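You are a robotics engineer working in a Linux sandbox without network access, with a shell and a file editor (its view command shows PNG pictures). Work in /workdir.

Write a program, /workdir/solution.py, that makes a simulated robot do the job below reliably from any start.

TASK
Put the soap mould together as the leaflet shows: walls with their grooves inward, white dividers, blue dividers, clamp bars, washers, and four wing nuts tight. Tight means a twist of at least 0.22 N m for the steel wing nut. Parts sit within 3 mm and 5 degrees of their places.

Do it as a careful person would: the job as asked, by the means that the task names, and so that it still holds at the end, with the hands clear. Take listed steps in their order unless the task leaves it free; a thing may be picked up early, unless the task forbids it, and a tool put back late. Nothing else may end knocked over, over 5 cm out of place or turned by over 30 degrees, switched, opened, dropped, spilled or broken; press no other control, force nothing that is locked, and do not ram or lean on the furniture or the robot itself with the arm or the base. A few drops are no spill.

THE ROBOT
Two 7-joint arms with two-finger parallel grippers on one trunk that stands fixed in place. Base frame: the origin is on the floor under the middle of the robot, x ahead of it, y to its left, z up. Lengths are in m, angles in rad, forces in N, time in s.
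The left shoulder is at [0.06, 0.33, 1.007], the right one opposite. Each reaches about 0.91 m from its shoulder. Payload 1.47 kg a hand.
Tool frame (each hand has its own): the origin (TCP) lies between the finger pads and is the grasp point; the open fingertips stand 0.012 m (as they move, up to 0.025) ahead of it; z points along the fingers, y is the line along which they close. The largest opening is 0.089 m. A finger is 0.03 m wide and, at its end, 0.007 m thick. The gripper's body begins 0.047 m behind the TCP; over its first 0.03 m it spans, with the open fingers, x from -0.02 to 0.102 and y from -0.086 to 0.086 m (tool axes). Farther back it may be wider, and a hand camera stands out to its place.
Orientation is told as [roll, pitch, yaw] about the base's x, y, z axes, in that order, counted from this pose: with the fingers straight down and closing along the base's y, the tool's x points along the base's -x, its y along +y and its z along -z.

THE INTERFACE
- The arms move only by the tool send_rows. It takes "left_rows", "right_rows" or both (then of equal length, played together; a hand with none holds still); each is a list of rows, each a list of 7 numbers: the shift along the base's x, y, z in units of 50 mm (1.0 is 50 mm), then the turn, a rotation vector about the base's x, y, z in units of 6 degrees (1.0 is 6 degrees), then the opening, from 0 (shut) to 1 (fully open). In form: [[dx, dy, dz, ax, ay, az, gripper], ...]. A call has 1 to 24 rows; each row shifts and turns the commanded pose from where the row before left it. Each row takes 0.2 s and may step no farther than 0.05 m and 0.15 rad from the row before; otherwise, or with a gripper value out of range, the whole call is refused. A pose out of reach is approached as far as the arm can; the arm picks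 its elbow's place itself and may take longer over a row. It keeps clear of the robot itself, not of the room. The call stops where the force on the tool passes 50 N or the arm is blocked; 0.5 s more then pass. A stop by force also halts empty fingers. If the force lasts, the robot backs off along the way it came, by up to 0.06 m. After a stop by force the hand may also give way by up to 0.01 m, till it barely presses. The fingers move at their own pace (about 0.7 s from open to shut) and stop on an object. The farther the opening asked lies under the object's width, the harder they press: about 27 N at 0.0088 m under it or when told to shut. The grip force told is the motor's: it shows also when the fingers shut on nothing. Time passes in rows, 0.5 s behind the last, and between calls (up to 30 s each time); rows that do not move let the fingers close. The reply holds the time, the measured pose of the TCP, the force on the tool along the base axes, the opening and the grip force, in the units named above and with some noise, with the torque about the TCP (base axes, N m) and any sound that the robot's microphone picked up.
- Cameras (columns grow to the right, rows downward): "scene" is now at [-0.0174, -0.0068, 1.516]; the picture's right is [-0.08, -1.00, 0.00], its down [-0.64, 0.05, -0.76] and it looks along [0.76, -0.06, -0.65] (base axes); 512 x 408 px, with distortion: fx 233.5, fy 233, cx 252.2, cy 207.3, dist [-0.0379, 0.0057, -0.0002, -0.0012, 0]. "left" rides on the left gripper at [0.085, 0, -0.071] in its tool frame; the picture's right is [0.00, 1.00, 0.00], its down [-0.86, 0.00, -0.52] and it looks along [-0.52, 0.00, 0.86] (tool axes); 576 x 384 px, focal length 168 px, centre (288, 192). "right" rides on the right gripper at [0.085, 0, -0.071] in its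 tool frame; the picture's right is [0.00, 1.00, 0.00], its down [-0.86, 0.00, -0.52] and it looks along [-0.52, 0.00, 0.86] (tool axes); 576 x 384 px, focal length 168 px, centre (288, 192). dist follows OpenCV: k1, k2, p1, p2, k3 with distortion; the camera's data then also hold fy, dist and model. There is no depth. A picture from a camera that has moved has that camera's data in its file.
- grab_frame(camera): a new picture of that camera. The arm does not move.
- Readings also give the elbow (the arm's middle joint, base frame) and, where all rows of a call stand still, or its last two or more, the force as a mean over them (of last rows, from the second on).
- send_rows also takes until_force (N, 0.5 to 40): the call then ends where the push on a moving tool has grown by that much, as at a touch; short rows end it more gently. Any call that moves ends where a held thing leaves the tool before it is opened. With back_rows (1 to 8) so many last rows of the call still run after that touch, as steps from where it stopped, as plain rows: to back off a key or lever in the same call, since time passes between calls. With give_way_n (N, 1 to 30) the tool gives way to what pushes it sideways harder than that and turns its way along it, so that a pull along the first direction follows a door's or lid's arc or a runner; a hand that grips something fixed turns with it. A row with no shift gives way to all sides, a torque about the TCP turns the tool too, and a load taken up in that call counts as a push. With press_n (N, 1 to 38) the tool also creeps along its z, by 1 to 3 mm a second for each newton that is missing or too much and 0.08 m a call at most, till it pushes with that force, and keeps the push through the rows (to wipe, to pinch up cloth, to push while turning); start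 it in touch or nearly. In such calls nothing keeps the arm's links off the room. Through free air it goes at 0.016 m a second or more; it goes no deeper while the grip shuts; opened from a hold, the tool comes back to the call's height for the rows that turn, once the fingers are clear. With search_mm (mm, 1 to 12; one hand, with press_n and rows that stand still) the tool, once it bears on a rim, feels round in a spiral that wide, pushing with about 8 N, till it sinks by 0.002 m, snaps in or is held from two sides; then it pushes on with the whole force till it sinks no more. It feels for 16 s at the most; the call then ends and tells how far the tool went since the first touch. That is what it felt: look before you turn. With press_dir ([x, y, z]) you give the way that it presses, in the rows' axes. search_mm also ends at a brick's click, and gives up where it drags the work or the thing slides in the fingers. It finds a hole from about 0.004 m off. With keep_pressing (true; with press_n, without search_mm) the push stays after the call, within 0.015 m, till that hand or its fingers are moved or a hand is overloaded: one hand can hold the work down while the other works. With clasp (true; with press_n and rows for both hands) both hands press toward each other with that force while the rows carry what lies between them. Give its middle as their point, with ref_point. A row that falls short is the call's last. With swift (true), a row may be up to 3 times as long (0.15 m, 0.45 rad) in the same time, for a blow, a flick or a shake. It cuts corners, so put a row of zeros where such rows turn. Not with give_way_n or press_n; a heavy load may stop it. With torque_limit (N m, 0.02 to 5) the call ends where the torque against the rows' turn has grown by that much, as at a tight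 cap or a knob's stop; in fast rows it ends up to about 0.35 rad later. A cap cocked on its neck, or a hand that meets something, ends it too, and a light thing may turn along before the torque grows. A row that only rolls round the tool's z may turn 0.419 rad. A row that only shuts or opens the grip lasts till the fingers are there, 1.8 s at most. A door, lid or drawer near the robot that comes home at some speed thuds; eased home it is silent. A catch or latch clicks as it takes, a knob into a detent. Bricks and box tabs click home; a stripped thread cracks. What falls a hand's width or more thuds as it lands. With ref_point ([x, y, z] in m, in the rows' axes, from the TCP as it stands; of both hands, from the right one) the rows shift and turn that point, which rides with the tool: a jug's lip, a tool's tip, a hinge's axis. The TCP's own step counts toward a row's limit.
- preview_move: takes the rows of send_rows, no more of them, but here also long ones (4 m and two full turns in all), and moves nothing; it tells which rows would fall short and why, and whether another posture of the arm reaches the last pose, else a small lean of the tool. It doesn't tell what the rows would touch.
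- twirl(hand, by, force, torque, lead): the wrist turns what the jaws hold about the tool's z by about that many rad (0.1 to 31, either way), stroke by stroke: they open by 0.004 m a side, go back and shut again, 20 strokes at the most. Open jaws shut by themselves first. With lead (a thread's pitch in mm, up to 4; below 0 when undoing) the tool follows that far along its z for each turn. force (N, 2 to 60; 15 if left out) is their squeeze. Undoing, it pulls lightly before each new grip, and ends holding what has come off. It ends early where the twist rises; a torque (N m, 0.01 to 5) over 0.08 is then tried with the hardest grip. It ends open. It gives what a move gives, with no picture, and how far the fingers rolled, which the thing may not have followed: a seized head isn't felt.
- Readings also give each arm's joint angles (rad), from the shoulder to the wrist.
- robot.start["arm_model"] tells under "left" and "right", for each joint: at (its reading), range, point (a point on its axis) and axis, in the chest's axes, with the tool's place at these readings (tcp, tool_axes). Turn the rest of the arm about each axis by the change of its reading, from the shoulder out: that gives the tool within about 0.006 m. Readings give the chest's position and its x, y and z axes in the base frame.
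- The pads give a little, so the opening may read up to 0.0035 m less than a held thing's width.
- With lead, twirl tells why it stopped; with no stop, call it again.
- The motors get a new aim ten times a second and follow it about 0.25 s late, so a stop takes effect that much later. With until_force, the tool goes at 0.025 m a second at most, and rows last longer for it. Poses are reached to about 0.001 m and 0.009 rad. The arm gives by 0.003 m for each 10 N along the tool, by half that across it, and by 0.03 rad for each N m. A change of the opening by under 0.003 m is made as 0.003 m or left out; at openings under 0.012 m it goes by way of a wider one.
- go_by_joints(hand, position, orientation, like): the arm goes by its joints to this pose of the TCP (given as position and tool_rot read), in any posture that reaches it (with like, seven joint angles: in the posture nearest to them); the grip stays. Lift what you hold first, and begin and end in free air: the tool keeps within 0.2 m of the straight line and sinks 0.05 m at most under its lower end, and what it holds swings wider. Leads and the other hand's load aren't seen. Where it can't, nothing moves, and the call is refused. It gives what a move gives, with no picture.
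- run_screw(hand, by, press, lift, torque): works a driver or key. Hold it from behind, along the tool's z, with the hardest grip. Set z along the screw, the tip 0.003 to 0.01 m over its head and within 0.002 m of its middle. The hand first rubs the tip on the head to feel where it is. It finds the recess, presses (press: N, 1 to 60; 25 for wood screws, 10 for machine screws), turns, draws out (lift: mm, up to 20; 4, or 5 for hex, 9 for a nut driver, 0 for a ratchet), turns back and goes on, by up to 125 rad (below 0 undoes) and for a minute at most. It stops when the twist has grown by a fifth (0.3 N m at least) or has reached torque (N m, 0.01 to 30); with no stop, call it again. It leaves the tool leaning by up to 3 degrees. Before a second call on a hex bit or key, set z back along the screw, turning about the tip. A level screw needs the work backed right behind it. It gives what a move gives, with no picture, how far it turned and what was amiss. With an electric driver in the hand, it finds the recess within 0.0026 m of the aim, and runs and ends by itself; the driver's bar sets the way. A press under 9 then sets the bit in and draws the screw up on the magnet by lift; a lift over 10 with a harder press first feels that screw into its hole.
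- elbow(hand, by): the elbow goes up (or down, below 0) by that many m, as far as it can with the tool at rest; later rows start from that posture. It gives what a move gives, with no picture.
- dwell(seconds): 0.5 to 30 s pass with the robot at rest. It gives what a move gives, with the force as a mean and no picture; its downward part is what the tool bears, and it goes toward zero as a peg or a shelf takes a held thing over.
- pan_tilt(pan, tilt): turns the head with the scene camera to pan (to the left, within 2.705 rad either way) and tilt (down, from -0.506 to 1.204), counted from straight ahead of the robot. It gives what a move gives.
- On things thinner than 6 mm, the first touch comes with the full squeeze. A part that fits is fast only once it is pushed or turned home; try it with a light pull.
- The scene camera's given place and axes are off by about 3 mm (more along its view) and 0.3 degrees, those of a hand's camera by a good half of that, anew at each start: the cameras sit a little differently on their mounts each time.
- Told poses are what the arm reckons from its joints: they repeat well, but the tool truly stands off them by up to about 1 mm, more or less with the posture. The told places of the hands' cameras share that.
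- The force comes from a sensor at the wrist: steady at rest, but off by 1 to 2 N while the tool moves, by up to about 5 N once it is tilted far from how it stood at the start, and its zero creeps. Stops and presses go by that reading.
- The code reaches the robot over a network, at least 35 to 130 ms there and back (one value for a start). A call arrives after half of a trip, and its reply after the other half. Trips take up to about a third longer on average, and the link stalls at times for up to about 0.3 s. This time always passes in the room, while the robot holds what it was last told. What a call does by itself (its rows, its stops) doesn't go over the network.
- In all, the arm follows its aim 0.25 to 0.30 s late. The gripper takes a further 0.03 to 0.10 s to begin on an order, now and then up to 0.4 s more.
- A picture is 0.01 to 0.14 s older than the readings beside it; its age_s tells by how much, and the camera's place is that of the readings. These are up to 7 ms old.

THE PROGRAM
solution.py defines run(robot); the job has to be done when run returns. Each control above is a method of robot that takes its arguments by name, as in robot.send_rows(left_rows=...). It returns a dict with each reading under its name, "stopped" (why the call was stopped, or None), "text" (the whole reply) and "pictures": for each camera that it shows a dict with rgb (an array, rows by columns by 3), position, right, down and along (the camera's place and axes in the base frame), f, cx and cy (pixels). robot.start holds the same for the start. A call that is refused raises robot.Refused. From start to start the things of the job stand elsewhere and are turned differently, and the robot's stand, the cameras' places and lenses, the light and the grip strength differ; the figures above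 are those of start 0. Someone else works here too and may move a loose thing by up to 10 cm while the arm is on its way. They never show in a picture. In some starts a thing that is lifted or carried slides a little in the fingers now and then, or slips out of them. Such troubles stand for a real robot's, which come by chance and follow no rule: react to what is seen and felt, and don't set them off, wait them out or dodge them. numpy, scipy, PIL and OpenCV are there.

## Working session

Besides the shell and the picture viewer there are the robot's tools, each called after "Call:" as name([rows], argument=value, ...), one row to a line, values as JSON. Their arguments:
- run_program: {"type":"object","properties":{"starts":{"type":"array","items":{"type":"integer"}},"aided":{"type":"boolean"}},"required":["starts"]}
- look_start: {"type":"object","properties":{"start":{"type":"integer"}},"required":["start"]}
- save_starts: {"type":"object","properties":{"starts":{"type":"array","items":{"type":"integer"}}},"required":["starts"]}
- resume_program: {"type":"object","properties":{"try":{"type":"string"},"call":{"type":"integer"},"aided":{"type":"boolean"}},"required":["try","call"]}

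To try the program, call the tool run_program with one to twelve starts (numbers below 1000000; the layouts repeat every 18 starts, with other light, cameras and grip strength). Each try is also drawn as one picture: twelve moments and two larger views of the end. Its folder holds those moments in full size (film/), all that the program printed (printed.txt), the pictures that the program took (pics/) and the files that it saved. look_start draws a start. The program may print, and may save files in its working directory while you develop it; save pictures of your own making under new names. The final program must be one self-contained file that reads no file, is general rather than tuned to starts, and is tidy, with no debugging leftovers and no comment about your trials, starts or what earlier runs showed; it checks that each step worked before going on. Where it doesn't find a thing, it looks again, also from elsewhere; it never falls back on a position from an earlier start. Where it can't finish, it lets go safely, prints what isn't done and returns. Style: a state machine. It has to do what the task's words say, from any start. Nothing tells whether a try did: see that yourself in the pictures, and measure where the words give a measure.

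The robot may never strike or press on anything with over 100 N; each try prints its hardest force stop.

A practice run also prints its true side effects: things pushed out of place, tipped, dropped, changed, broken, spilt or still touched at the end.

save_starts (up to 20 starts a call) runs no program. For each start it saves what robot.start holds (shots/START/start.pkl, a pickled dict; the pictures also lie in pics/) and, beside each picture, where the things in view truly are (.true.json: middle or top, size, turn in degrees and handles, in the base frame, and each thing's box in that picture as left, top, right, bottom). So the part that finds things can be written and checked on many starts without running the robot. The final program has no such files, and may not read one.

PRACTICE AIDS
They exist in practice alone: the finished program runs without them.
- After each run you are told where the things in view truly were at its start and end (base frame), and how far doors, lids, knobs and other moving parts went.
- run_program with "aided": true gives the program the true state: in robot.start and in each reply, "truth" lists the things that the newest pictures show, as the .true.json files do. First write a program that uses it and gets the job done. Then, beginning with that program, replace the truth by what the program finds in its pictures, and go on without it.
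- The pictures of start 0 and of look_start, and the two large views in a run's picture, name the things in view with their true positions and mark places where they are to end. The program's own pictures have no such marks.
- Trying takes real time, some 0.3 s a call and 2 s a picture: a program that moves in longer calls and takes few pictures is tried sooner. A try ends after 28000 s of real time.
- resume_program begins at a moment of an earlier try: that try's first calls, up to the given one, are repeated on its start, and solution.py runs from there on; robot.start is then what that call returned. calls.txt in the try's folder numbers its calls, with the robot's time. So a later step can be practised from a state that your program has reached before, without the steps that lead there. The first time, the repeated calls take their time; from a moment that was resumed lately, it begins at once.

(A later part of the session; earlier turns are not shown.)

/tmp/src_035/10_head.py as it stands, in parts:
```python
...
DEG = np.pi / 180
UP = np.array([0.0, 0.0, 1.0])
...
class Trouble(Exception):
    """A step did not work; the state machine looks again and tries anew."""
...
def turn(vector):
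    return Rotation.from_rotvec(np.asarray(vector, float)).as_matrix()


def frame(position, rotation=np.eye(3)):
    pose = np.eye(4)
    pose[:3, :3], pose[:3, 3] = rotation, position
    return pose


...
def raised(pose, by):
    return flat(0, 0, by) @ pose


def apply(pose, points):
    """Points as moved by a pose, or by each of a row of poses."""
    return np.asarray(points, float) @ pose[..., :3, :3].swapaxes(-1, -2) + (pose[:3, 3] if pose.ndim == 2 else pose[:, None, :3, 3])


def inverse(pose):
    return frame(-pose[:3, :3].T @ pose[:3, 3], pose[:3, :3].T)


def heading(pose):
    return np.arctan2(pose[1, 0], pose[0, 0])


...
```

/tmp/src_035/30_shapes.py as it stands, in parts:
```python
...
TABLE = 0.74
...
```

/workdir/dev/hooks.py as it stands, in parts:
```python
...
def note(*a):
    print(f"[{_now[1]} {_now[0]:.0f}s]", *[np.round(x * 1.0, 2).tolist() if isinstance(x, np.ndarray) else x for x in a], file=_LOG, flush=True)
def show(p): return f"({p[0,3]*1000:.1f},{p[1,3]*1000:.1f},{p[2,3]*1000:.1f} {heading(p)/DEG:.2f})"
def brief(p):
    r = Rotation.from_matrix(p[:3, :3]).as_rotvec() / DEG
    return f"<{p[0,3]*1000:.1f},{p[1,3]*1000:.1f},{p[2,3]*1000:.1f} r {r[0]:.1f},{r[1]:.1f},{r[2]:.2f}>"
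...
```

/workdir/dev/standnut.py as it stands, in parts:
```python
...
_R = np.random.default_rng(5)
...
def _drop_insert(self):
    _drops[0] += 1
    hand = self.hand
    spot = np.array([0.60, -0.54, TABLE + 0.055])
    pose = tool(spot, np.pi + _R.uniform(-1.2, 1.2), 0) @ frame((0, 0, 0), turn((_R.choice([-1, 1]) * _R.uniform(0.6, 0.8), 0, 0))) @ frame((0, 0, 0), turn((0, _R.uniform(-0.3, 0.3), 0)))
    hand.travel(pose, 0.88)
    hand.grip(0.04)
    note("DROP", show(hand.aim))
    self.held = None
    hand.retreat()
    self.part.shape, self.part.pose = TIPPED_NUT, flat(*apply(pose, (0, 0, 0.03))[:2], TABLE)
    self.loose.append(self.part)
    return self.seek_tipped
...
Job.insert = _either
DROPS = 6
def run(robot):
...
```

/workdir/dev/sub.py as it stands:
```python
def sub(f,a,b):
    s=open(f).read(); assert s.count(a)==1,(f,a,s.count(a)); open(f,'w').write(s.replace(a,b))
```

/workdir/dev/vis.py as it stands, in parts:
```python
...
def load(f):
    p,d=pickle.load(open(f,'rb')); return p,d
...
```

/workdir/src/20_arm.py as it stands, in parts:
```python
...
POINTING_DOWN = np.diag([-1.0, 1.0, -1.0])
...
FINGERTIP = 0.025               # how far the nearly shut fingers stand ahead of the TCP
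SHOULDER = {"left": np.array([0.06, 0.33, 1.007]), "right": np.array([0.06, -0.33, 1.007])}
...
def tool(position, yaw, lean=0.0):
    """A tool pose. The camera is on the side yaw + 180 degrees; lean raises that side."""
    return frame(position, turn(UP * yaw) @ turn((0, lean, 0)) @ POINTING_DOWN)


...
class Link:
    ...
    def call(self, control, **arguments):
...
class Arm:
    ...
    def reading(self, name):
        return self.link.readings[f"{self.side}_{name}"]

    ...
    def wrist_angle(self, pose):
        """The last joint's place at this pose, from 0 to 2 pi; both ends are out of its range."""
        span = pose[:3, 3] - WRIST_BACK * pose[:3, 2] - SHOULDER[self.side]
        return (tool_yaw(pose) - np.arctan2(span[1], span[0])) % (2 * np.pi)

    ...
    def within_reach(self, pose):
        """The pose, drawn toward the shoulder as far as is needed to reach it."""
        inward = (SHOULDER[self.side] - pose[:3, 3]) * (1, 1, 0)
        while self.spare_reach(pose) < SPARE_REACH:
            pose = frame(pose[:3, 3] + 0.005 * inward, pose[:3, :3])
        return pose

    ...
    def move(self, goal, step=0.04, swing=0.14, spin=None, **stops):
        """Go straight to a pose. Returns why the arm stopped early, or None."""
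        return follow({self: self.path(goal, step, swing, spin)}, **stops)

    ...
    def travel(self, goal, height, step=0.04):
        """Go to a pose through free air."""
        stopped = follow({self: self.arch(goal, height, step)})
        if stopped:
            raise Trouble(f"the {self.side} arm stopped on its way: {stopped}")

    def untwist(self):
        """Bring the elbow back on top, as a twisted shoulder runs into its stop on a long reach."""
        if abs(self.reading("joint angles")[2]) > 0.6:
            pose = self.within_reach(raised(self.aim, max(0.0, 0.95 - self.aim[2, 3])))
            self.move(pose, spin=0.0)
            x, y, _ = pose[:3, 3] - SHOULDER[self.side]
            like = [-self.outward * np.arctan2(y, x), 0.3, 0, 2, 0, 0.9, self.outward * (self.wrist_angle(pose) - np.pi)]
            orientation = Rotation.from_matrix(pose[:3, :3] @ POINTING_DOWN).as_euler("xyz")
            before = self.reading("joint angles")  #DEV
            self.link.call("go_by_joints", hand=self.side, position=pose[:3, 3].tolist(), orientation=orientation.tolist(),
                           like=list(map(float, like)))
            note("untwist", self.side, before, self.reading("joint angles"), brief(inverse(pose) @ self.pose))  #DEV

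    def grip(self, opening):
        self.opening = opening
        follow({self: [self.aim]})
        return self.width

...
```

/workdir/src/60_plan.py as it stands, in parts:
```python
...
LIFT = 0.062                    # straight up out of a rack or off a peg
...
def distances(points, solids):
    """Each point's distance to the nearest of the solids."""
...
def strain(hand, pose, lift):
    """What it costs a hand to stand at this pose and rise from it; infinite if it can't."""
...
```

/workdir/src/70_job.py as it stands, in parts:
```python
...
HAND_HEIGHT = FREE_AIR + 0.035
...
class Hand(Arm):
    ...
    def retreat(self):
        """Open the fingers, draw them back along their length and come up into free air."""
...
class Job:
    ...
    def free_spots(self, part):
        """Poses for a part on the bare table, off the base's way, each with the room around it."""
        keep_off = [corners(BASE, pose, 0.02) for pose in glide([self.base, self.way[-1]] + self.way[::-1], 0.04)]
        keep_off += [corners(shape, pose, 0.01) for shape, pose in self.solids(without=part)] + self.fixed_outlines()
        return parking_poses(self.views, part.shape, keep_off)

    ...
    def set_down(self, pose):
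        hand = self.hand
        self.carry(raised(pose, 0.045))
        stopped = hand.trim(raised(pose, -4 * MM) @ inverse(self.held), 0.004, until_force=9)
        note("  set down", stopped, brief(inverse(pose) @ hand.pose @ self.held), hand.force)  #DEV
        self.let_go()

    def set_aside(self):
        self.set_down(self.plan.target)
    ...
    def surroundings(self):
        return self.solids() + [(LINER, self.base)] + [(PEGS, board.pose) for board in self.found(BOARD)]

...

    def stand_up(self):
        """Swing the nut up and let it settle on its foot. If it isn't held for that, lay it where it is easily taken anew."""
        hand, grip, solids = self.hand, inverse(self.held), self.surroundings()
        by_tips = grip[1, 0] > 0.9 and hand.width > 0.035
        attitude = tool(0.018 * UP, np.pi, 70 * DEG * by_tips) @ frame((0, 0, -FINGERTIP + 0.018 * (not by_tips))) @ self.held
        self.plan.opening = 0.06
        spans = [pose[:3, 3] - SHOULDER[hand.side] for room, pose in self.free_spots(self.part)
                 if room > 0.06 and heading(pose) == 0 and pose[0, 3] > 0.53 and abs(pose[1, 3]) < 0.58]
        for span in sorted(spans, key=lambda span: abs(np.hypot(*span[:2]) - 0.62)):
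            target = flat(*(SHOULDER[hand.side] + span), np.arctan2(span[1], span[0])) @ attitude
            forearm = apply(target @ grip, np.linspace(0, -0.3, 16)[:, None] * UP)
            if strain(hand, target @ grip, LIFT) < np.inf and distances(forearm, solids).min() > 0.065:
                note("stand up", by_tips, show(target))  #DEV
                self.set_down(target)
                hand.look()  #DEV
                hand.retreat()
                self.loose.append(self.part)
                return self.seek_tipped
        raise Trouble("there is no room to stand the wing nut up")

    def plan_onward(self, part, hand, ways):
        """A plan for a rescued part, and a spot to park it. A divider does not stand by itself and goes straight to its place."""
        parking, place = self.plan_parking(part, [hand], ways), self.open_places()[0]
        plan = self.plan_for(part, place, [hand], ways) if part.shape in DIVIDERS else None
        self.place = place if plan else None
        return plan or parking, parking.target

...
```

```bash
cd /workdir && grep -E "^(489|490|642|643|728|729) " runs/037_start75/trace.txt | sed 's/left_[a-z_ ]*: \(\[[^]]*\]\|[-0-9.]*\) | //g' | cut -c1-900; python - <<'E'
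import pickle
s=pickle.load(open('shots/0/start.pkl','rb'))
print(s['arm_model']['right'])
E
```

```text
489 send_rows {'right_rows': 14} => time: 874.7 | right_position: [0.617, -0.5414, 0.812] | right_tool_rot: [0.001, 1.225, 2.779] | right_contact_force: [0.5, 0.2, 0.4] | right_ft_torque: [0.03, 0.07, -0.05] | right_width: 0.0412 | right_gripper_force: 28.1 | right_joint angles: [-1.232, 1.3, 1.026, 2.276, 0.049, -1.225, -1.052] | right_elbow: [0.199, -0.588, 1.0592] | right joints allow a turn about the tool's z of: [4.887, -5.061] | chest position: [-0.0, -0.0002, 1.0071] | chest axes: [[1.0, 0.0, 0.0], [0.0, 1.0, 0.0001], [0.0, -0.0001, 1.0]] | head pan, tilt: [0.021, 0.86]
490 send_rows {'right_rows': 13, 'until_force': 9} => time: 877.9 | right_position: [0.6177, -0.5416, 0.7635] | right_tool_rot: [-0.002, 1.221, 2.777] | right_contact_force: [0.7, 0.5, 0.4] | right_ft_torque: [0.03, 0.09, -0.09] | right_width: 0.0412 | right_gripper_force: 28.1 | right_joint angles: [-1.194, 1.419, 0.941, 2.192, -0.061, -1.234, -1.04] | right_elbow: [0.208, -0.5881, 1.0211] | right joints allow a turn about the tool's z of: [4.887, -4.887] | chest position: [-0.0, -0.0001, 1.0071] | chest axes: [[1.0, 0.0, 0.0], [0.0, 1.0, 0.0], [0.0, 0.0, 1.0]] | head pan, tilt: [0.021, 0.86]
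642 send_rows {'right_rows': 20} => time: 1111.7 | right_position: [0.6762, -0.5239, 0.8102] | right_tool_rot: [0.007, 1.22, 2.847] | right_contact_force: [0.6, 0.3, 0.3] | right_ft_torque: [0.03, 0.08, -0.07] | right_width: 0.0404 | right_gripper_force: 27.8 | right_joint angles: [0.688, 0.988, -0.998, 2.059, 3.06, 0.737, -2.267] | right_elbow: [0.2889, -0.199, 1.1451] | right joints allow a turn about the tool's z of: [5.236, -1.92] | chest position: [-0.0, -0.0001, 1.0071] | chest axes: [[1.0, 0.0, 0.0], [0.0, 1.0, 0.0], [0.0, 0.0, 1.0]] | head pan, tilt: [0.021, 0.86]
643 send_rows {'right_rows': 13, 'until_force': 9} => time: 1114.0 | right_position: [0.6783, -0.5227, 0.7962] | right_tool_rot: [0.002, 1.211, 2.845] | right_contact_force: [0.4, 0.4, 0.3] | right_ft_torque: [0.03, 0.08, -0.08] | right_width: 0.0404 | right_gripper_force: 27.5 | right_joint angles: [0.93, 1.511, -1.236, 2.053, 3.058, 0.78, -1.676] | right_elbow: [0.275, -0.1241, 1.007] | right hand out of reach, approached as far as the arm can: row 5 (row 5: joint 5 at its end (1 is at the shoulder); short by 0.004 m and 0.017 rad) | right joints allow a turn about the tool's z of: [4.887, -1.92] | chest position: [-0.0, -0.0001, 1.0071] | chest axes: [[1.0, 0.0, 0.0], [0.0, 1.0, 0.0], [0.0, 0.0, 1.0]] | head pan, tilt: [0.021, 0.86]
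728 send_rows {'right_rows': 18} => time: 1259.0 | right_position: [0.5399, -0.5605, 0.8107] | right_tool_rot: [-0.004, 1.222, 2.691] | right_contact_force: [0.7, 0.4, 0.2] | right_ft_torque: [0.03, 0.07, -0.09] | right_width: 0.0404 | right_gripper_force: 27.7 | right_joint angles: [-1.169, 1.035, 0.752, 2.487, -0.007, -1.361, -0.675] | right_elbow: [0.199, -0.566, 1.1242] | right joints allow a turn about the tool's z of: [4.887, -4.887] | chest position: [-0.0, -0.0001, 1.0071] | chest axes: [[1.0, 0.0, 0.0], [0.0, 1.0, 0.0], [0.0, 0.0, 1.0]] | head pan, tilt: [0.021, 0.86]
729 send_rows {'right_rows': 13, 'until_force': 9} => time: 1262.1 | right_position: [0.54, -0.5608, 0.7634] | right_tool_rot: [-0.004, 1.222, 2.691] | right_contact_force: [1.2, 0.2, 1.7] | right_ft_torque: [0.08, 0.21, -0.1] | right_width: 0.0404 | right_gripper_force: 27.4 | right_joint angles: [-1.11, 1.18, 0.656, 2.389, -0.094, -1.408, -0.675] | right_elbow: [0.216, -0.5729, 1.08] | right joints allow a turn about the tool's z of: [4.887, -4.887] | chest position: [-0.0, -0.0001, 1.0071] | chest axes: [[1.0, 0.0, 0.0], [0.0, 1.0, 0.0], [0.0, 0.0, 1.0]] | head pan, tilt: [0.021, 0.86]
{'at': [1.35595, -0.6428, -0.74805, 2.05408, -0.41923, 1.58703, -2.43142], 'range': [[-3.05433, 3.05433], [-2.02458, 2.05949], [-3.05433, 3.05433], [-0.05236, 3.15905], [-3.05433, 3.05433], [-1.65806, 3.10669], [-3.05433, 3.05433]], 'point': [[0.06, -0.33, 0.0], [0.06, -0.33, 0.0], [0.0226, -0.5016, 0.2345], [0.064, -0.4791, 0.2576], [0.3435, -0.2808, 0.3342], [0.3435, -0.2808, 0.3342], [0.4012, -0.2311, 0.2373]], 'axis': [[0.0, 0.0, 1.0], [-0.977, 0.2132, 0.0], [-0.1278, -0.5856, 0.8005], [-0.6001, 0.6882, 0.4077], [0.7586, 0.6514, 0.0171], [-0.6515, 0.7587, 0.0008], [0.0001, 0.0012, -1.0]], 'slides': [False, False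, False, False, False, False, False], 'tcp': [0.4012, -0.231, 0.0875], 'tool_axes': [[-1.0, 0.0007, -0.0001], [0.0007, 1.0, 0.0012], [0.0001, 0.0012, -1.0]]}
```

```bash
cd /workdir && python - <<'E'
exec(open('dev/sub.py').read())
s=open('src/20_arm.py').read()
a=s.index('    def untwist(self):'); b=s.index('    def grip(self, opening):')
s=s[:a]+'''    def swing_to(self, pose):
        """Go by the joints to a pose close by, with the elbow on top and the forearm untwisted."""
        x, y, _ = pose[:3, 3] - SHOULDER[self.side]
        bend, roll = 1.7 * -pose[2, 2] ** 3 - 0.8, self.wrist_angle(pose) - np.pi
        like = [-self.outward * np.arctan2(y, x), 0.3, 0, 2, 0, bend, self.outward * roll]
        orientation = Rotation.from_matrix(pose[:3, :3] @ POINTING_DOWN).as_euler("xyz")
        before = self.reading("joint angles")  #DEV
        self.link.call("go_by_joints", hand=self.side, position=pose[:3, 3].tolist(), orientation=orientation.tolist(),
                       like=list(map(float, like)))
        self.aim = pose
        note("untwist", self.side, before, self.reading("joint angles"), brief(inverse(pose) @ self.pose))  #DEV

    def untwist(self):
        """Bring the elbow back on top, as a twisted shoulder or forearm runs into its stop on a long reach."""
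        if abs(self.reading("joint angles")[2]) > 0.6 or abs(self.reading("joint angles")[4]) > 1.5:
            pose = self.within_reach(raised(self.aim, max(0.0, 0.95 - self.aim[2, 3])))
            self.move(pose, spin=0.0)
            self.swing_to(pose)

'''+s[b:]
s=s.replace("bend, roll = 1.7 * -pose[2, 2] ** 3 - 0.8, self.wrist_angle(pose) - np.pi","bend, roll = 0.9 if pose[2, 2] < -0.7 else -1.2, self.wrist_angle(pose) - np.pi")
open('src/20_arm.py','w').write(s)
sub('src/70_job.py','''        note("  set down", stopped, brief(inverse(pose) @ hand.pose @ self.held), hand.force)  #DEV
''','''        note("  set down", stopped, brief(inverse(pose) @ hand.pose @ self.held), hand.force)  #DEV
        if stopped == "out of reach":
            raise Trouble(f"the {self.part.shape.name} did not get down to the table")
''')
s=open('src/70_job.py').read()
a=s.index('    def stand_up(self):'); b=s.index('    def plan_onward(')
s=s[:a]+'''    def stand_up(self):
        """Swing the nut up and let it settle on its foot. If it isn't held for that, lay it where it is easily taken anew."""
        hand, solids = self.hand, self.surroundings()
        by_tips = self.held[0, 1] > 0.9 and hand.width > 0.035
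        lean, height = (70 * DEG, 0.018) if by_tips else (0.0, 0.0)
        spans = [pose[:3, 3] - SHOULDER[hand.side] for room, pose in self.free_spots(self.part)
                 if room > 0.06 and heading(pose) == 0 and pose[0, 3] > 0.53 and abs(pose[1, 3]) < 0.58]
        for span in sorted(spans, key=lambda span: abs(np.hypot(*span[:2]) - 0.62)):
            spot, yaw = SHOULDER[hand.side] + span, np.arctan2(span[1], span[0]) + np.pi
            pose = tool(spot + height * UP, yaw, lean) @ frame((0, 0, -FINGERTIP))
            forearm = apply(pose, np.linspace(0, -0.3, 16)[:, None] * UP)
            if strain(hand, pose, LIFT) < np.inf and distances(forearm, solids).min() > 0.065:
                note("stand up", by_tips, show(pose))  #DEV
                hand.travel(tool(pose[:3, 3] + 0.18 * UP, yaw), HAND_HEIGHT)
                hand.swing_to(raised(pose, 0.18))
                self.plan.opening = 0.06
                self.set_down(pose @ self.held)
                hand.retreat()
                self.loose.append(self.part)
                return self.seek_tipped
        raise Trouble("there is no room to stand the wing nut up")

'''+s[b:]
open('src/70_job.py','w').write(s)
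sub('dev/standnut.py',"_R.uniform(0.6, 0.8), 0, 0))) @ frame((0, 0, 0), turn((0, _R.uniform(-0.3, 0.3), 0)))","_R.uniform(0.85, 0.95), 0, 0)))")
sub('dev/standnut.py',"tool(spot, np.pi + _R.uniform(-1.2, 1.2), 0)","tool(spot, np.pi + _R.uniform(-0.5, 0.5), 0)")
sub('dev/standnut.py',"np.array([0.60, -0.54, TABLE + 0.055])","np.array([0.58, -0.52, TABLE + 0.06])")
E
python build.py dev dev/standnut.py runs/031_start75 435 choose
```

```text
2071 lines
```

Call:
resume_program(try="031_start75", call=435)

```text
start 75: the program ran to its end; ended at 1370 s after 339 calls; force stops 0; side effects: none; picture: runs/038_start75/film.png
truly, at the start (base frame, m): mould base middle [0.742, -0.047, 0.789], turned -90.0 degrees; long mould wall middle [0.727, 0.161, 0.762], turned 176.0 degrees; short mould wall middle [0.731, 0.271, 0.762], turned 179.0 degrees; clamp bar middle [0.49, 0.004, 0.747], turned -94.0 degrees; long mould wall middle [0.655, 0.218, 0.762], turned 176.0 degrees; short mould wall middle [0.867, 0.323, 0.762], turned -169.0 degrees; clamp bar middle [0.568, -0.019, 0.747], turned -88.0 degrees; long white divider middle [0.745, -0.264, 0.775], turned -3.0 degrees; long white divider middle [0.743, -0.304, 0.775], turned -3.0 degrees; short blue divider middle [0.741, -0.344, 0.775], turned -3.0 degrees; short blue divider middle [0.739, -0.384, 0.775], turned -3.0 degrees; short blue divider middle [0.737, -0.424, 0.775], turned -3.0 degrees; thick washer middle [0.528, 0.343, 0.752], turned -76.0 degrees; thick washer middle [0.584, 0.358, 0.752], turned -76.0 degrees; thick washer middle [0.542, 0.285, 0.752], turned -76.0 degrees; thick washer middle [0.599, 0.299, 0.752], turned -76.0 degrees
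truly, at the end (base frame, m): mould base middle [0.531, -0.014, 0.789], turned -91.0 degrees; long mould wall middle [0.45, -0.012, 0.782], turned -91.0 degrees; short mould wall middle [0.529, -0.114, 0.782], turned -1.0 degrees; clamp bar middle [0.533, 0.103, 0.812], turned 179.0 degrees; long mould wall middle [0.612, -0.016, 0.782], turned 89.0 degrees; short mould wall middle [0.534, 0.086, 0.782], turned 179.0 degrees; clamp bar middle [0.527, -0.133, 0.812], turned 179.0 degrees; long white divider middle [0.507, -0.014, 0.787], turned 88.0 degrees; long white divider middle [0.555, -0.015, 0.787], turned 88.0 degrees; short blue divider middle [0.532, -0.014, 0.787], turned -1.0 degrees; short blue divider middle [0.533, 0.034, 0.787], turned -1.0 degrees; short blue divider middle [0.53, -0.062, 0.787], turned -1.0 degrees; thick washer middle [0.607, -0.134, 0.824], turned -100.0 degrees; thick washer middle [0.613, 0.102, 0.824], turned -106.0 degrees; thick washer middle [0.453, 0.105, 0.824], turned -106.0 degrees; thick washer middle [0.448, -0.13, 0.824], turned -136.0 degrees
Setback: the tipped wing nut is not where it was.
Setback: the tipped wing nut is not where it was.
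Setback: go_by_joints was refused: it found no way there; nothing moved.
Setback: go_by_joints was refused: it found no way there; nothing moved.
Setback: go_by_joints was refused: it found no way there; nothing moved.
Not done: far right wing nut, far left wing nut, near right wing nut, near left wing nut.
```

```bash
cd /workdir; grep -E "tipped|stand up|rescue|TROUBLE|DROP|set down|reached|found wing|gripped|drag|untwist" runs/038_start75/log.txt | grep -v STATE | cut -c1-260 | head -80
```

```text
[456 804s] untwist right [0.435, -0.264, -0.702, 2.241, -0.188, 1.107, -0.166] [-0.314, -0.197, -0.009, 2.243, 0.0, 1.091, -0.325] <-0.1,-0.0,0.4 r 0.1,0.1,-0.06>
[460 809s] found wing nut 4 of 4 ['(535.3,-260.5,748.0 -46.00) m=0.96 n=254', '(535.0,-320.5,748.0 136.00) m=0.95 n=335', '(477.3,-260.2,748.0 134.00) m=0.93 n=187', '(477.0,-320.1,748.0 136.00) m=0.93 n=215']
[466 831s]   gripped 0.016 <0.7,0.5,0.6 r 0.1,0.1,0.21> [-0.1, 0.1, 1.1]
[469 838s] DROP (580.0,-520.2,799.8 17.49)
[481 850s] tipped [('tipped wing nut', '(562.4,-514.6,739.3 103.44)', '<0.0,0.0,0.0 r 13.1,7.6,-0.87>', ' m=0.78 n=180')]
[481 850s] rescue (562.4,-514.6,740.0 103.44) [0.2, 0.05, 0.98] grip <-0.0,5.0,28.0 r 121.0,121.0,-12.71> 22 0.04 0.06
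[485 867s]   reached <0.2,0.6,7.5 r 0.2,-0.1,0.03>
[487 870s]   gripped 0.0404 <0.1,0.4,4.5 r 0.0,0.0,0.03> [0.5, -0.8, 3.0]
[488 873s] stand up True (618.0,-541.7,766.6 -20.77)
[490 881s] untwist right [-0.497, 0.45, 0.173, 1.504, -0.082, 1.194, 0.056] [-0.024, 0.401, -0.393, 2.438, -0.101, -0.899, 0.194] <-0.4,0.3,-0.1 r 0.1,-0.3,-0.12>
[492 886s]   set down None <0.1,-3.4,-0.7 r -0.2,0.2,-0.06> [-0.1, 1.2, 4.0]
[507 902s] tipped [('wing nut', '(630.1,-543.3,740.0 86.00)', '<0.0,0.0,0.0 r 0.0,0.0,0.00>', ' m=1.00 n=220')]
[513 911s]   gripped 0.016 <0.2,-0.3,-0.2 r 0.1,-0.3,-0.12> [0.1, 0.3, 0.8]
[516 919s] DROP (580.0,-520.0,800.0 -12.37)
[528 930s] tipped []
[528 930s] TROUBLE the tipped wing nut is not where it was
[532 937s] untwist left [0.653, -0.36, -0.841, 2.089, -0.278, 1.307, -0.08] [-0.302, -0.223, -0.014, 2.094, -0.007, 1.272, -0.316] <0.6,0.3,-0.1 r 0.2,-0.2,0.16>
[554 959s] found wing nut 4 of 4 ['(477.1,-260.2,748.0 136.00) m=0.95 n=188', '(535.0,-320.7,748.0 134.00) m=0.93 n=335', '(476.8,-320.4,748.0 -46.00) m=0.91 n=213', '(571.5,-534.6,740.0 -18.00) m=0.80 n=181']
[560 982s]   gripped 0.016 <-0.4,-0.1,0.2 r -0.0,-0.1,-0.09> [0.0, 0.1, 1.0]
[563 989s] DROP (580.0,-520.3,800.0 -6.65)
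[575 1001s] tipped []
[575 1001s] TROUBLE the tipped wing nut is not where it was
[597 1024s] untwist right [0.492, -0.272, -0.756, 2.234, -0.202, 1.115, -0.154] [-0.319, -0.192, -0.005, 2.238, 0.0, 1.098, -0.325] <-0.1,0.4,-0.1 r 0.0,-0.0,0.01>
[601 1030s] found wing nut 4 of 4 ['(477.0,-320.6,748.0 -46.00) m=0.93 n=213', '(477.2,-260.4,748.0 -42.00) m=0.93 n=186', '(535.0,-321.0,748.0 134.00) m=0.92 n=335', '(582.7,-531.6,740.0 -18.00) m=0.85 n=182']
[607 1053s]   gripped 0.016 <-0.7,-0.7,0.1 r 0.3,0.0,0.31> [-0.4, 0.1, 1.1]
[610 1060s] DROP (579.9,-519.9,800.0 -25.81)
[622 1073s] tipped [('tipped wing nut', '(576.1,-522.6,739.8 -32.12)', '<0.0,0.0,0.0 r 11.4,8.9,-0.89>', ' m=0.83 n=177')]
[622 1073s] rescue (576.1,-522.6,740.0 -32.12) [-0.1, -0.17, 0.98] grip <-0.0,5.0,28.0 r 121.0,121.0,-12.71> 9 0.04 0.06
[626 1087s]   reached <0.2,0.7,7.6 r 0.1,-0.1,0.15>
[628 1090s]   gripped 0.0408 <0.4,0.7,3.8 r 0.1,-0.1,0.15> [-0.1, 0.2, 0.7]
[629 1093s] stand up True (618.0,-541.7,766.6 -20.77)
[630 1096s] TROUBLE go_by_joints was refused: it found no way there; nothing moved
[634 1106s]   set down None <-0.5,0.3,-0.3 r 0.2,0.0,0.17> [-2.4, 1.5, 6.8]
[638 1112s] untwist left [0.812, -0.442, -0.951, 2.087, -0.367, 1.337, -0.005] [-0.307, -0.225, -0.012, 2.096, -0.005, 1.272, -0.319] <0.2,-0.2,0.4 r 0.0,-0.3,0.09>
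[641 1119s] untwist right [1.583, 0.471, -2.051, 2.218, 0.452, 1.194, -0.696] [-0.309, -0.194, -0.01, 2.239, -0.002, 1.096, -0.319] <0.5,-0.2,-0.6 r -0.1,0.1,-0.01>
[663 1144s] found wing nut 3 of 4 ['(535.0,-320.7,748.0 132.00) m=0.95 n=331', '(477.3,-260.5,748.0 138.00) m=0.95 n=201', '(477.1,-320.5,748.0 -44.00) m=0.94 n=249']
[663 1144s] found tipped wing nut 1 of 1 ['(584.4,-542.2,740.4 -103.30) m=0.55 n=95']
[673 1174s] tipped [('tipped wing nut', '(575.9,-522.3,739.9 -31.55)', '<0.0,0.0,0.0 r 12.3,8.3,-0.90>', ' m=0.78 n=181')]
[673 1174s] rescue (575.9,-522.3,740.0 -31.55) [-0.11, -0.18, 0.98] grip <-0.0,5.0,28.0 r 121.0,121.0,-12.71> 18 0.04 0.06
[677 1188s]   reached <-0.2,-0.4,7.2 r 0.0,-0.0,0.03>
[679 1191s]   gripped 0.0408 <0.1,-0.5,4.0 r -0.1,-0.0,0.03> [-1.7, 0.7, 4.8]
[680 1194s] stand up True (657.9,-542.1,766.6 -19.54)
[681 1197s] TROUBLE go_by_joints was refused: it found no way there; nothing moved
[685 1206s]   set down stopped in row 13 (right hand): the force on the tool changed by as much as was asked; the commanded pose now lies on the row's line, as far along as the tool got <0.2,0.8,-0.2 r -0.1,-0.0,0.07> [0.3, 0.4, 1.2]
[690 1215s] untwist right [0.785, -0.379, -0.998, 2.225, -0.351, 1.154, -0.028] [-0.321, -0.194, -0.002, 2.239, 0.0, 1.098, -0.323] <-0.5,-0.0,0.1 r 0.2,-0.1,-0.10>
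[712 1238s] found wing nut 3 of 4 ['(477.0,-320.3,748.0 -46.00) m=0.93 n=213', '(477.3,-260.5,748.0 -46.00) m=0.93 n=186', '(535.0,-320.7,748.0 134.00) m=0.91 n=335']
[712 1238s] found tipped wing nut 1 of 1 ['(574.6,-521.7,741.7 -26.45) m=0.66 n=162']
[722 1269s] tipped [('tipped wing nut', '(575.1,-521.9,740.0 -29.23)', '<0.0,0.0,0.0 r 10.3,9.2,-0.83>', ' m=0.75 n=177')]
[722 1269s] rescue (575.1,-521.9,740.0 -29.23) [-0.09, -0.15, 0.98] grip <-0.0,5.0,28.0 r 121.0,121.0,-12.71> 14 0.04 0.06
[726 1283s]   reached <-0.7,1.6,6.9 r 0.0,-0.1,0.06>
[728 1286s]   gripped 0.0404 <-0.4,2.1,3.4 r -0.1,-0.1,0.06> [-1.2, 0.6, 4.6]
[729 1289s] stand up True (657.9,-542.1,766.6 -19.54)
[730 1293s] TROUBLE go_by_joints was refused: it found no way there; nothing moved
[734 1301s]   set down stopped in row 13 (right hand): the force on the tool changed by as much as was asked; the commanded pose now lies on the row's line, as far along as the tool got <-0.4,0.1,-0.0 r 0.0,0.2,0.01> [0.2, 0.4, 1.3]
[738 1307s] untwist left [0.695, -0.384, -0.874, 2.091, -0.298, 1.312, -0.063] [-0.307, -0.23, -0.016, 2.101, 0.0, 1.267, -0.325] <-0.1,0.1,0.2 r -0.0,0.1,0.25>
[741 1313s] untwist right [0.803, -0.389, -1.012, 2.224, -0.361, 1.159, -0.023] [-0.307, -0.197, -0.014, 2.243, -0.002, 1.091, -0.323] <-0.1,0.3,-0.0 r 0.0,0.3,-0.12>
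[763 1338s] found wing nut 3 of 4 ['(535.0,-320.7,748.0 136.00) m=0.96 n=334', '(477.4,-260.5,748.0 134.00) m=0.94 n=203', '(477.1,-320.4,748.0 -44.00) m=0.91 n=251']
[763 1338s] found tipped wing nut 1 of 1 ['(585.9,-542.7,739.6 -99.01) m=0.50 n=87']
[773 1368s] tipped [('tipped wing nut', '(576.3,-522.1,739.7 -32.52)', '<0.0,0.0,0.0 r 11.9,8.4,-0.88>', ' m=0.84 n=181')]
```

```bash
cd /workdir && python - <<'E'
exec(open('dev/sub.py').read())
s=open('src/20_arm.py').read()
a=s.index('    def swing_to(self, pose):'); b=s.index('    def grip(self, opening):')
s=s[:a]+'''    def untwist(self, allowed=0.6):
        """Bring the elbow back on top, as a twisted shoulder or forearm runs into its stop on a long reach."""
        joints = self.reading("joint angles")
        if max(abs(joints[2]), abs(joints[4]) / 2) > allowed:
            pose = self.within_reach(raised(self.aim, max(0.0, 0.95 - self.aim[2, 3])))
            self.move(pose, spin=0.0)
            x, y, _ = pose[:3, 3] - SHOULDER[self.side]
            like = [-self.outward * np.arctan2(y, x), 0.3, 0, 2, 0, 0.9, self.outward * (self.wrist_angle(pose) - np.pi)]
            orientation = Rotation.from_matrix(pose[:3, :3] @ POINTING_DOWN).as_euler("xyz")
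            self.link.call("go_by_joints", hand=self.side, position=pose[:3, 3].tolist(), orientation=orientation.tolist(),
                           like=list(map(float, like)))
            note("untwist", self.side, joints, self.reading("joint angles"), brief(inverse(pose) @ self.pose))  #DEV

'''+s[b:]
open('src/20_arm.py','w').write(s)
sub('src/70_job.py','''                hand.swing_to(raised(pose, 0.18))
''','''                hand.untwist(0.1)
''')
sub('src/70_job.py','''                self.set_down(pose @ self.held)
''','''                self.set_down(pose @ self.held)
                note("   joints", hand.reading("joint angles"))  #DEV
''')
sub('dev/standnut.py',"apply(pose, (0, 0, 0.03))","apply(pose, (0, 0, 0.0))")
sub('dev/standnut.py',"DROPS = 6","DROPS = 8")
sub('dev/standnut.py',"_R.choice([-1, 1]) * _R.uniform(0.85, 0.95)","_R.uniform(0.85, 0.95)")
sub('dev/standnut.py',"TABLE + 0.06])","TABLE + _R.uniform(0.06, 0.09)])")
E
python build.py dev dev/standnut.py runs/031_start75 435 choose
```

```text
2066 lines
```

Call:
resume_program(try="031_start75", call=435)

```text
start 75: the program ran to its end; ended at 1837 s after 614 calls; force stops 0; side effects: none; picture: runs/039_start75/film.png
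truly, at the start (base frame, m): mould base middle [0.742, -0.047, 0.789], turned -90.0 degrees; long mould wall middle [0.727, 0.161, 0.762], turned 176.0 degrees; short mould wall middle [0.731, 0.271, 0.762], turned 179.0 degrees; clamp bar middle [0.49, 0.004, 0.747], turned -94.0 degrees; long mould wall middle [0.655, 0.218, 0.762], turned 176.0 degrees; short mould wall middle [0.867, 0.323, 0.762], turned -169.0 degrees; clamp bar middle [0.568, -0.019, 0.747], turned -88.0 degrees; long white divider middle [0.745, -0.264, 0.775], turned -3.0 degrees; long white divider middle [0.743, -0.304, 0.775], turned -3.0 degrees; short blue divider middle [0.741, -0.344, 0.775], turned -3.0 degrees; short blue divider middle [0.739, -0.384, 0.775], turned -3.0 degrees; short blue divider middle [0.737, -0.424, 0.775], turned -3.0 degrees; thick washer middle [0.528, 0.343, 0.752], turned -76.0 degrees; thick washer middle [0.584, 0.358, 0.752], turned -76.0 degrees; thick washer middle [0.542, 0.285, 0.752], turned -76.0 degrees; thick washer middle [0.599, 0.299, 0.752], turned -76.0 degrees
truly, at the end (base frame, m): mould base middle [0.531, -0.014, 0.789], turned -91.0 degrees; long mould wall middle [0.45, -0.012, 0.782], turned -91.0 degrees; short mould wall middle [0.529, -0.114, 0.782], turned -1.0 degrees; clamp bar middle [0.533, 0.103, 0.812], turned 179.0 degrees; long mould wall middle [0.612, -0.016, 0.782], turned 89.0 degrees; short mould wall middle [0.534, 0.086, 0.782], turned 179.0 degrees; clamp bar middle [0.527, -0.133, 0.812], turned 179.0 degrees; long white divider middle [0.507, -0.014, 0.787], turned 88.0 degrees; long white divider middle [0.555, -0.015, 0.787], turned 88.0 degrees; short blue divider middle [0.532, -0.014, 0.787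], turned -1.0 degrees; short blue divider middle [0.533, 0.034, 0.787], turned -1.0 degrees; short blue divider middle [0.53, -0.062, 0.787], turned -1.0 degrees; thick washer middle [0.607, -0.134, 0.824], turned -100.0 degrees; thick washer middle [0.613, 0.102, 0.824], turned -106.0 degrees; thick washer middle [0.453, 0.105, 0.824], turned -106.0 degrees; thick washer middle [0.448, -0.13, 0.824], turned -136.0 degrees
Setback: the tipped wing nut is not where it was.
Setback: the tipped wing nut is not where it was.
Setback: the tipped wing nut is not where it was.
Setback: the right arm stopped on its way: out of reach.
Setback: the tipped wing nut is not where it was.
Setback: the tipped wing nut is not where it was.
Setback: go_by_joints was refused: it found no way there; nothing moved.
Setback: go_by_joints was refused: it found no way there; nothing moved.
Setback: go_by_joints was refused: it found no way there; nothing moved.
Not done: far right wing nut, far left wing nut, near right wing nut, near left wing nut.
```

```bash
cd /workdir; grep -E "tipped|stand up|rescue|TROUBLE|DROP|set down|found wing|gripped|drag|untwist|joints" runs/039_start75/log.txt | grep -v STATE | cut -c1-230 | head -110
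```

```text
[456 804s] untwist right [0.419, -0.26, -0.691, 2.239, -0.18, 1.107, -0.175] [-0.318, -0.194, -0.005, 2.241, 0.003, 1.094, -0.326] <0.1,-0.5,0.5 r 0.1,0.1,-0.08>
[460 809s] found wing nut 4 of 4 ['(535.2,-260.3,748.0 134.00) m=0.98 n=249', '(477.2,-259.9,748.0 -44.00) m=0.94 n=185', '(535.0,-320.4,748.0 136.00) m=0.93 n=335', '(477.1,-319.9,748.0 134.00) m=0.92 n=213']
[466 831s]   gripped 0.016 <-1.1,0.1,0.0 r -0.1,0.0,-0.13> [0.0, 0.2, 1.0]
[469 838s] DROP (580.0,-520.1,824.2 17.60)
[481 850s] tipped []
[481 850s] TROUBLE the tipped wing nut is not where it was
[485 856s] untwist left [0.665, -0.37, -0.85, 2.093, -0.283, 1.307, -0.073] [-0.307, -0.227, -0.014, 2.1, -0.002, 1.271, -0.318] <-0.0,0.1,0.2 r -0.1,-0.1,-0.02>
[507 878s] found wing nut 3 of 4 ['(476.9,-320.2,748.0 134.00) m=0.96 n=213', '(477.2,-260.4,748.0 -46.00) m=0.96 n=186', '(534.9,-320.6,748.0 -46.00) m=0.94 n=335']
[507 878s] found tipped wing nut 1 of 1 ['(561.9,-471.9,739.4 -146.51) m=0.76 n=161']
[517 908s] tipped [('tipped wing nut', '(562.5,-472.2,739.1 -146.64)', '<0.0,0.0,0.0 r 4.7,-0.0,0.00>', ' m=0.91 n=180')]
[517 908s] rescue (562.5,-472.2,740.0 -146.64) [-0.04, 0.07, 1.0] grip <-0.0,5.0,28.0 r 121.0,121.0,-12.71> 18 0.04 0.06
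[522 925s]   gripped 0.0412 <1.2,-0.9,1.8 r 0.2,0.0,-0.11> [0.1, 0.4, 0.8]
[523 928s] stand up True (618.0,-541.7,766.6 -20.77)
[526 933s] untwist right [0.305, 0.639, -0.927, 1.473, 0.518, 1.292, -0.309] [-0.353, 0.443, -0.016, 1.499, 0.01, 1.196, -0.007] <-0.1,0.7,0.2 r 0.2,0.1,0.02>
[528 939s]   set down None <0.2,-3.5,-0.9 r -0.2,0.1,-0.01> [0.4, 1.0, 2.4]
[530 942s]    joints [-0.386, 0.791, 0.026, 2.302, 0.002, -1.171, -0.019]
[543 957s] tipped [('tipped wing nut', '(650.8,-555.6,739.1 -100.48)', '<0.0,0.0,0.0 r 12.9,5.9,-0.67>', ' m=0.75 n=180')]
[543 957s] rescue (650.8,-555.6,740.0 -100.48) [-0.2, 0.04, 0.98] grip <-0.0,5.0,28.0 r 121.0,121.0,-12.71> 1 0.04 0.06
[549 974s]   gripped 0.0408 <-0.4,0.4,4.5 r -0.1,0.1,-0.08> [-0.5, 0.7, 3.3]
[550 977s] stand up True (618.0,-541.7,766.6 -20.77)
[553 982s] untwist right [-0.216, 0.459, -0.187, 1.496, 0.091, 1.201, -0.056] [-0.354, 0.449, -0.01, 1.489, 0.007, 1.206, -0.005] <0.3,0.2,-0.6 r 0.1,-0.2,-0.04>
[555 988s]   set down None <-0.5,-3.4,-1.3 r -0.2,0.2,-0.02> [-0.3, 0.6, 4.4]
[557 991s]    joints [-0.386, 0.794, 0.024, 2.302, -0.003, -1.176, -0.014]
[570 1005s] tipped [('wing nut', '(628.8,-546.1,740.0 90.00)', '<0.0,0.0,0.0 r 0.0,0.0,-0.00>', ' m=0.99 n=220')]
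[576 1014s]   gripped 0.016 <0.2,0.0,-0.3 r 0.3,-0.2,-0.07> [-0.2, 0.0, 0.7]
[579 1021s] DROP (580.4,-519.9,808.6 -25.57)
[591 1035s] tipped [('wing nut', '(590.1,-509.4,740.0 -14.00)', '<0.0,0.0,0.0 r 0.0,0.0,0.00>', ' m=0.99 n=219')]
[597 1042s]   gripped 0.016 <0.0,0.7,0.1 r 0.1,0.0,0.01> [-0.2, 0.0, 1.0]
[600 1049s] DROP (580.1,-520.1,812.1 -26.09)
[612 1063s] tipped []
[612 1063s] TROUBLE the tipped wing nut is not where it was
[636 1090s] found wing nut 3 of 4 ['(477.2,-260.1,748.0 -44.00) m=0.97 n=189', '(477.0,-320.1,748.0 136.00) m=0.95 n=215', '(534.9,-320.5,748.0 -48.00) m=0.94 n=334']
[636 1090s] found tipped wing nut 1 of 1 ['(611.4,-460.4,740.1 -29.65) m=0.84 n=212']
[646 1120s] tipped [('tipped wing nut', '(612.2,-460.2,739.3 -31.89)', '<0.0,0.0,0.0 r 3.4,-0.1,0.00>', ' m=0.90 n=180')]
[646 1120s] rescue (612.2,-460.2,740.0 -31.89) [-0.03, -0.05, 1.0] grip <-0.0,5.0,28.0 r 121.0,121.0,-12.71> 26 0.04 0.06
[652 1137s]   gripped 0.0412 <0.3,-1.4,2.5 r -0.0,0.1,-0.19> [-1.3, 0.6, 4.8]
[653 1140s] stand up True (618.0,-541.7,766.6 -20.77)
[656 1146s] untwist right [0.339, 0.649, -0.972, 1.482, 0.546, 1.3, -0.326] [-0.356, 0.442, -0.009, 1.501, 0.002, 1.199, 0.0] <-0.8,0.3,-0.4 r -0.1,-0.1,0.17>
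[658 1152s]   set down None <0.4,-3.3,0.1 r -0.1,-0.1,0.18> [-1.5, 0.4, 6.0]
[660 1155s]    joints [-0.358, 0.792, -0.003, 2.306, 0.0, -1.182, 0.003]
[673 1171s] tipped [('wing nut', '(620.7,-544.2,740.0 70.00)', '<0.0,0.0,0.0 r 0.0,0.0,-0.00>', ' m=0.99 n=219')]
[679 1180s]   gripped 0.016 <0.0,-0.0,0.4 r 0.0,0.1,-0.07> [-0.1, 0.4, 1.1]
[682 1189s] DROP (579.9,-520.2,830.0 8.72)
[694 1200s] tipped []
[694 1200s] TROUBLE the tipped wing nut is not where it was
[698 1208s] untwist left [0.768, -0.414, -0.927, 2.086, -0.335, 1.326, -0.033] [-0.319, -0.227, -0.002, 2.1, -0.003, 1.269, -0.319] <-0.2,-0.5,0.2 r 0.2,-0.2,-0.10>
[720 1230s] found wing nut 3 of 4 ['(477.0,-320.3,748.0 134.00) m=0.95 n=213', '(477.4,-260.3,748.0 134.00) m=0.95 n=182', '(535.0,-320.7,748.0 -46.00) m=0.94 n=335']
[720 1230s] found tipped wing nut 1 of 1 ['(619.4,-549.9,741.1 -166.11) m=0.59 n=100']
[730 1260s] tipped [('tipped wing nut', '(618.7,-549.5,739.5 -176.64)', '<0.0,0.0,0.0 r 14.2,-8.9,1.12>', ' m=0.83 n=182')]
[730 1260s] rescue (618.7,-549.5,740.0 -176.64) [-0.01, 0.21, 0.98] grip <-0.0,5.0,28.0 r 121.0,121.0,-12.71> 10 0.04 0.06
[736 1278s]   gripped 0.0404 <0.7,0.2,4.5 r 0.0,-0.2,0.14> [-0.6, 0.5, 3.2]
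[737 1281s] stand up True (717.5,-523.4,766.6 -16.39)
[740 1286s] untwist right [-0.099, 0.923, -0.45, 0.778, 0.354, 1.494, -0.124] [-0.283, 0.897, -0.012, 0.757, 0.012, 1.487, -0.003] <0.5,0.1,-0.5 r 0.2,0.0,0.06>
[742 1292s]   set down None <0.1,-1.8,-0.8 r 0.1,-0.2,-0.22> [0.5, 0.4, 0.5]
[744 1295s]    joints [-0.29, 0.904, 0.005, 1.972, 0.002, -0.958, -0.002]
[757 1310s] tipped [('wing nut', '(730.6,-528.9,740.0 58.00)', '<0.0,0.0,0.0 r 0.0,0.0,-0.00>', ' m=1.00 n=220')]
[763 1319s]   gripped 0.016 <-0.7,-0.9,-0.1 r 0.1,-0.1,-0.30> [0.1, 0.1, 0.9]
[765 1323s] TROUBLE the right arm stopped on its way: out of reach
[768 1330s]   set down None <-0.0,-1.2,-0.3 r 0.0,0.1,-0.11> [-1.7, 0.3, 5.5]
[793 1360s] found wing nut 4 of 4 ['(730.6,-530.1,740.0 58.00) m=0.98 n=169', '(477.0,-320.5,748.0 134.00) m=0.97 n=213', '(477.2,-260.5,748.0 136.00) m=0.96 n=180', '(535.0,-320.7,748.0 -44.00) m=0.96 n=335']
[799 1383s]   gripped 0.016 <0.3,0.5,0.0 r 0.1,-0.1,0.21> [-0.1, 0.3, 0.2]
[802 1390s] DROP (580.1,-519.9,825.5 -6.20)
[814 1402s] tipped []
[814 1402s] TROUBLE the tipped wing nut is not where it was
[818 1408s] untwist left [0.738, -0.398, -0.901, 2.087, -0.325, 1.325, -0.042] [-0.304, -0.229, -0.01, 2.1, -0.01, 1.271, -0.316] <0.1,0.8,0.0 r 0.3,-0.1,0.16>
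[840 1431s] found wing nut 3 of 4 ['(476.9,-320.4,748.0 -46.00) m=0.96 n=213', '(477.1,-260.4,748.0 -42.00) m=0.96 n=193', '(535.0,-320.8,748.0 134.00) m=0.95 n=335']
[840 1431s] found tipped wing nut 1 of 1 ['(604.4,-340.0,740.5 -21.65) m=0.74 n=261']
[850 1460s] tipped [('tipped wing nut', '(604.3,-339.9,739.5 -17.70)', '<0.0,0.0,0.0 r 11.0,-6.1,0.59>', ' m=0.73 n=181')]
[850 1460s] rescue (604.3,-339.9,740.0 -17.70) [-0.06, -0.18, 0.98] grip <-0.0,5.0,28.0 r 121.0,121.0,-12.71> 17 0.04 0.06
[856 1477s]   gripped 0.0404 <0.8,0.5,4.1 r 0.0,0.2,0.02> [-0.7, 0.1, 2.8]
[857 1480s] stand up True (618.0,-541.7,766.6 -20.77)
[860 1487s] untwist right [0.429, 0.771, -1.166, 1.463, 0.714, 1.374, -0.407] [-0.353, 0.447, -0.016, 1.496, 0.01, 1.201, -0.005] <-0.2,0.4,0.3 r 0.2,-0.1,0.08>
[862 1493s]   set down None <0.1,-3.5,-0.8 r -0.1,-0.1,0.06> [0.7, -1.1, 2.9]
[864 1497s]    joints [-0.356, 0.789, -0.007, 2.306, 0.002, -1.171, 0.003]
[877 1510s] tipped [('wing nut', '(628.2,-549.1,740.0 50.00)', '<0.0,0.0,0.0 r 0.0,0.0,-0.00>', ' m=0.99 n=220')]
[883 1517s]   gripped 0.016 <-0.2,-0.4,0.2 r 0.0,-0.1,0.29> [0.2, -0.1, 0.6]
[886 1525s] DROP (579.8,-519.8,820.4 -25.17)
[898 1536s] tipped []
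[898 1536s] TROUBLE the tipped wing nut is not where it was
[922 1563s] found wing nut 3 of 4 ['(477.1,-260.4,748.0 -44.00) m=0.97 n=184', '(477.0,-320.3,748.0 -46.00) m=0.96 n=213', '(534.9,-320.7,748.0 134.00) m=0.95 n=335']
[922 1563s] found tipped wing nut 1 of 1 ['(585.6,-464.5,741.2 14.57) m=0.55 n=193']
[932 1592s] tipped [('tipped wing nut', '(585.3,-463.4,739.4 20.02)', '<0.0,0.0,0.0 r 11.2,-7.6,0.75>', ' m=0.73 n=181')]
[932 1592s] rescue (585.3,-463.4,740.0 20.02) [0.07, -0.18, 0.98] grip <-0.0,5.0,28.0 r 121.0,121.0,-12.71> 21 0.04 0.06
[938 1610s]   gripped 0.0408 <1.1,1.1,3.6 r 0.0,0.1,0.09> [0.4, 0.4, 0.5]
[939 1614s] stand up True (618.0,-541.7,766.6 -20.77)
[941 1619s] TROUBLE go_by_joints was refused: it found no way there; nothing moved
[945 1630s]   set down stopped in row 13 (right hand): the force on the tool changed by as much as was asked; the commanded pose now lies on the row's line, as far along as the tool got <0.2,-0.2,-0.2 r 0.1,0.0,0.17> [0.6, 0.2, 1.
[949 1635s] untwist left [0.75, -0.403, -0.913, 2.087, -0.328, 1.323, -0.042] [-0.314, -0.23, -0.007, 2.101, -0.002, 1.267, -0.325] <-0.5,0.0,-0.5 r 0.1,0.0,0.04>
[952 1642s] untwist right [0.904, -0.454, -1.086, 2.218, -0.433, 1.185, 0.035] [-0.302, -0.194, -0.014, 2.241, -0.007, 1.094, -0.312] <0.0,-0.5,0.1 r -0.2,0.1,0.12>
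[974 1664s] found wing nut 3 of 4 ['(477.3,-260.5,748.0 -46.00) m=0.96 n=248', '(534.9,-320.7,748.0 134.00) m=0.95 n=335', '(477.0,-320.6,748.0 -46.00) m=0.95 n=245']
[974 1664s] found tipped wing nut 1 of 1 ['(587.2,-463.9,741.0 15.49) m=0.56 n=207']
[984 1694s] tipped [('tipped wing nut', '(587.4,-462.4,740.8 20.44)', '<0.0,0.0,0.0 r 12.4,-9.1,1.00>', ' m=0.77 n=182')]
[984 1694s] rescue (587.4,-462.4,740.0 20.44) [0.07, -0.19, 0.98] grip <-0.0,5.0,28.0 r 121.0,121.0,-12.71> 23 0.04 0.06
[989 1712s]   gripped 0.0404 <0.0,-0.6,3.3 r 0.1,0.1,0.17> [0.5, -0.1, 0.4]
[990 1715s] stand up True (618.0,-541.7,766.6 -20.77)
[992 1720s] TROUBLE go_by_joints was refused: it found no way there; nothing moved
[996 1730s]   set down None <0.6,0.2,-0.5 r 0.1,0.2,0.08> [-3.2, 1.1, 7.4]
[1001 1742s] untwist right [1.812, 0.342, -2.218, 2.234, 0.297, 1.133, -0.564] [-0.304, -0.195, -0.016, 2.241, -0.002, 1.096, -0.319] <0.1,-0.4,-0.1 r 0.1,0.0,-0.05>
[1023 1764s] found wing nut 3 of 4 ['(476.9,-320.3,748.0 -44.00) m=0.97 n=215', '(534.9,-320.6,748.0 136.00) m=0.94 n=335', '(477.2,-260.3,748.0 134.00) m=0.94 n=184']
[1023 1764s] found tipped wing nut 1 of 1 ['(588.3,-462.0,741.0 18.76) m=0.69 n=193']
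[1033 1794s] tipped [('tipped wing nut', '(588.3,-462.0,740.5 19.31)', '<0.0,0.0,0.0 r 12.1,-9.2,0.98>', ' m=0.69 n=182')]
[1033 1794s] rescue (588.3,-462.0,740.0 19.31) [0.07, -0.2, 0.98] grip <-0.0,5.0,28.0 r 121.0,121.0,-12.71> 23 0.04 0.06
[1039 1813s]   gripped 0.0404 <-1.0,0.1,3.7 r 0.2,0.0,0.01> [0.5, -0.2, 0.1]
[1040 1816s] stand up True (618.0,-541.7,766.6 -20.77)
[1042 1821s] TROUBLE go_by_joints was refused: it found no way there; nothing moved
```

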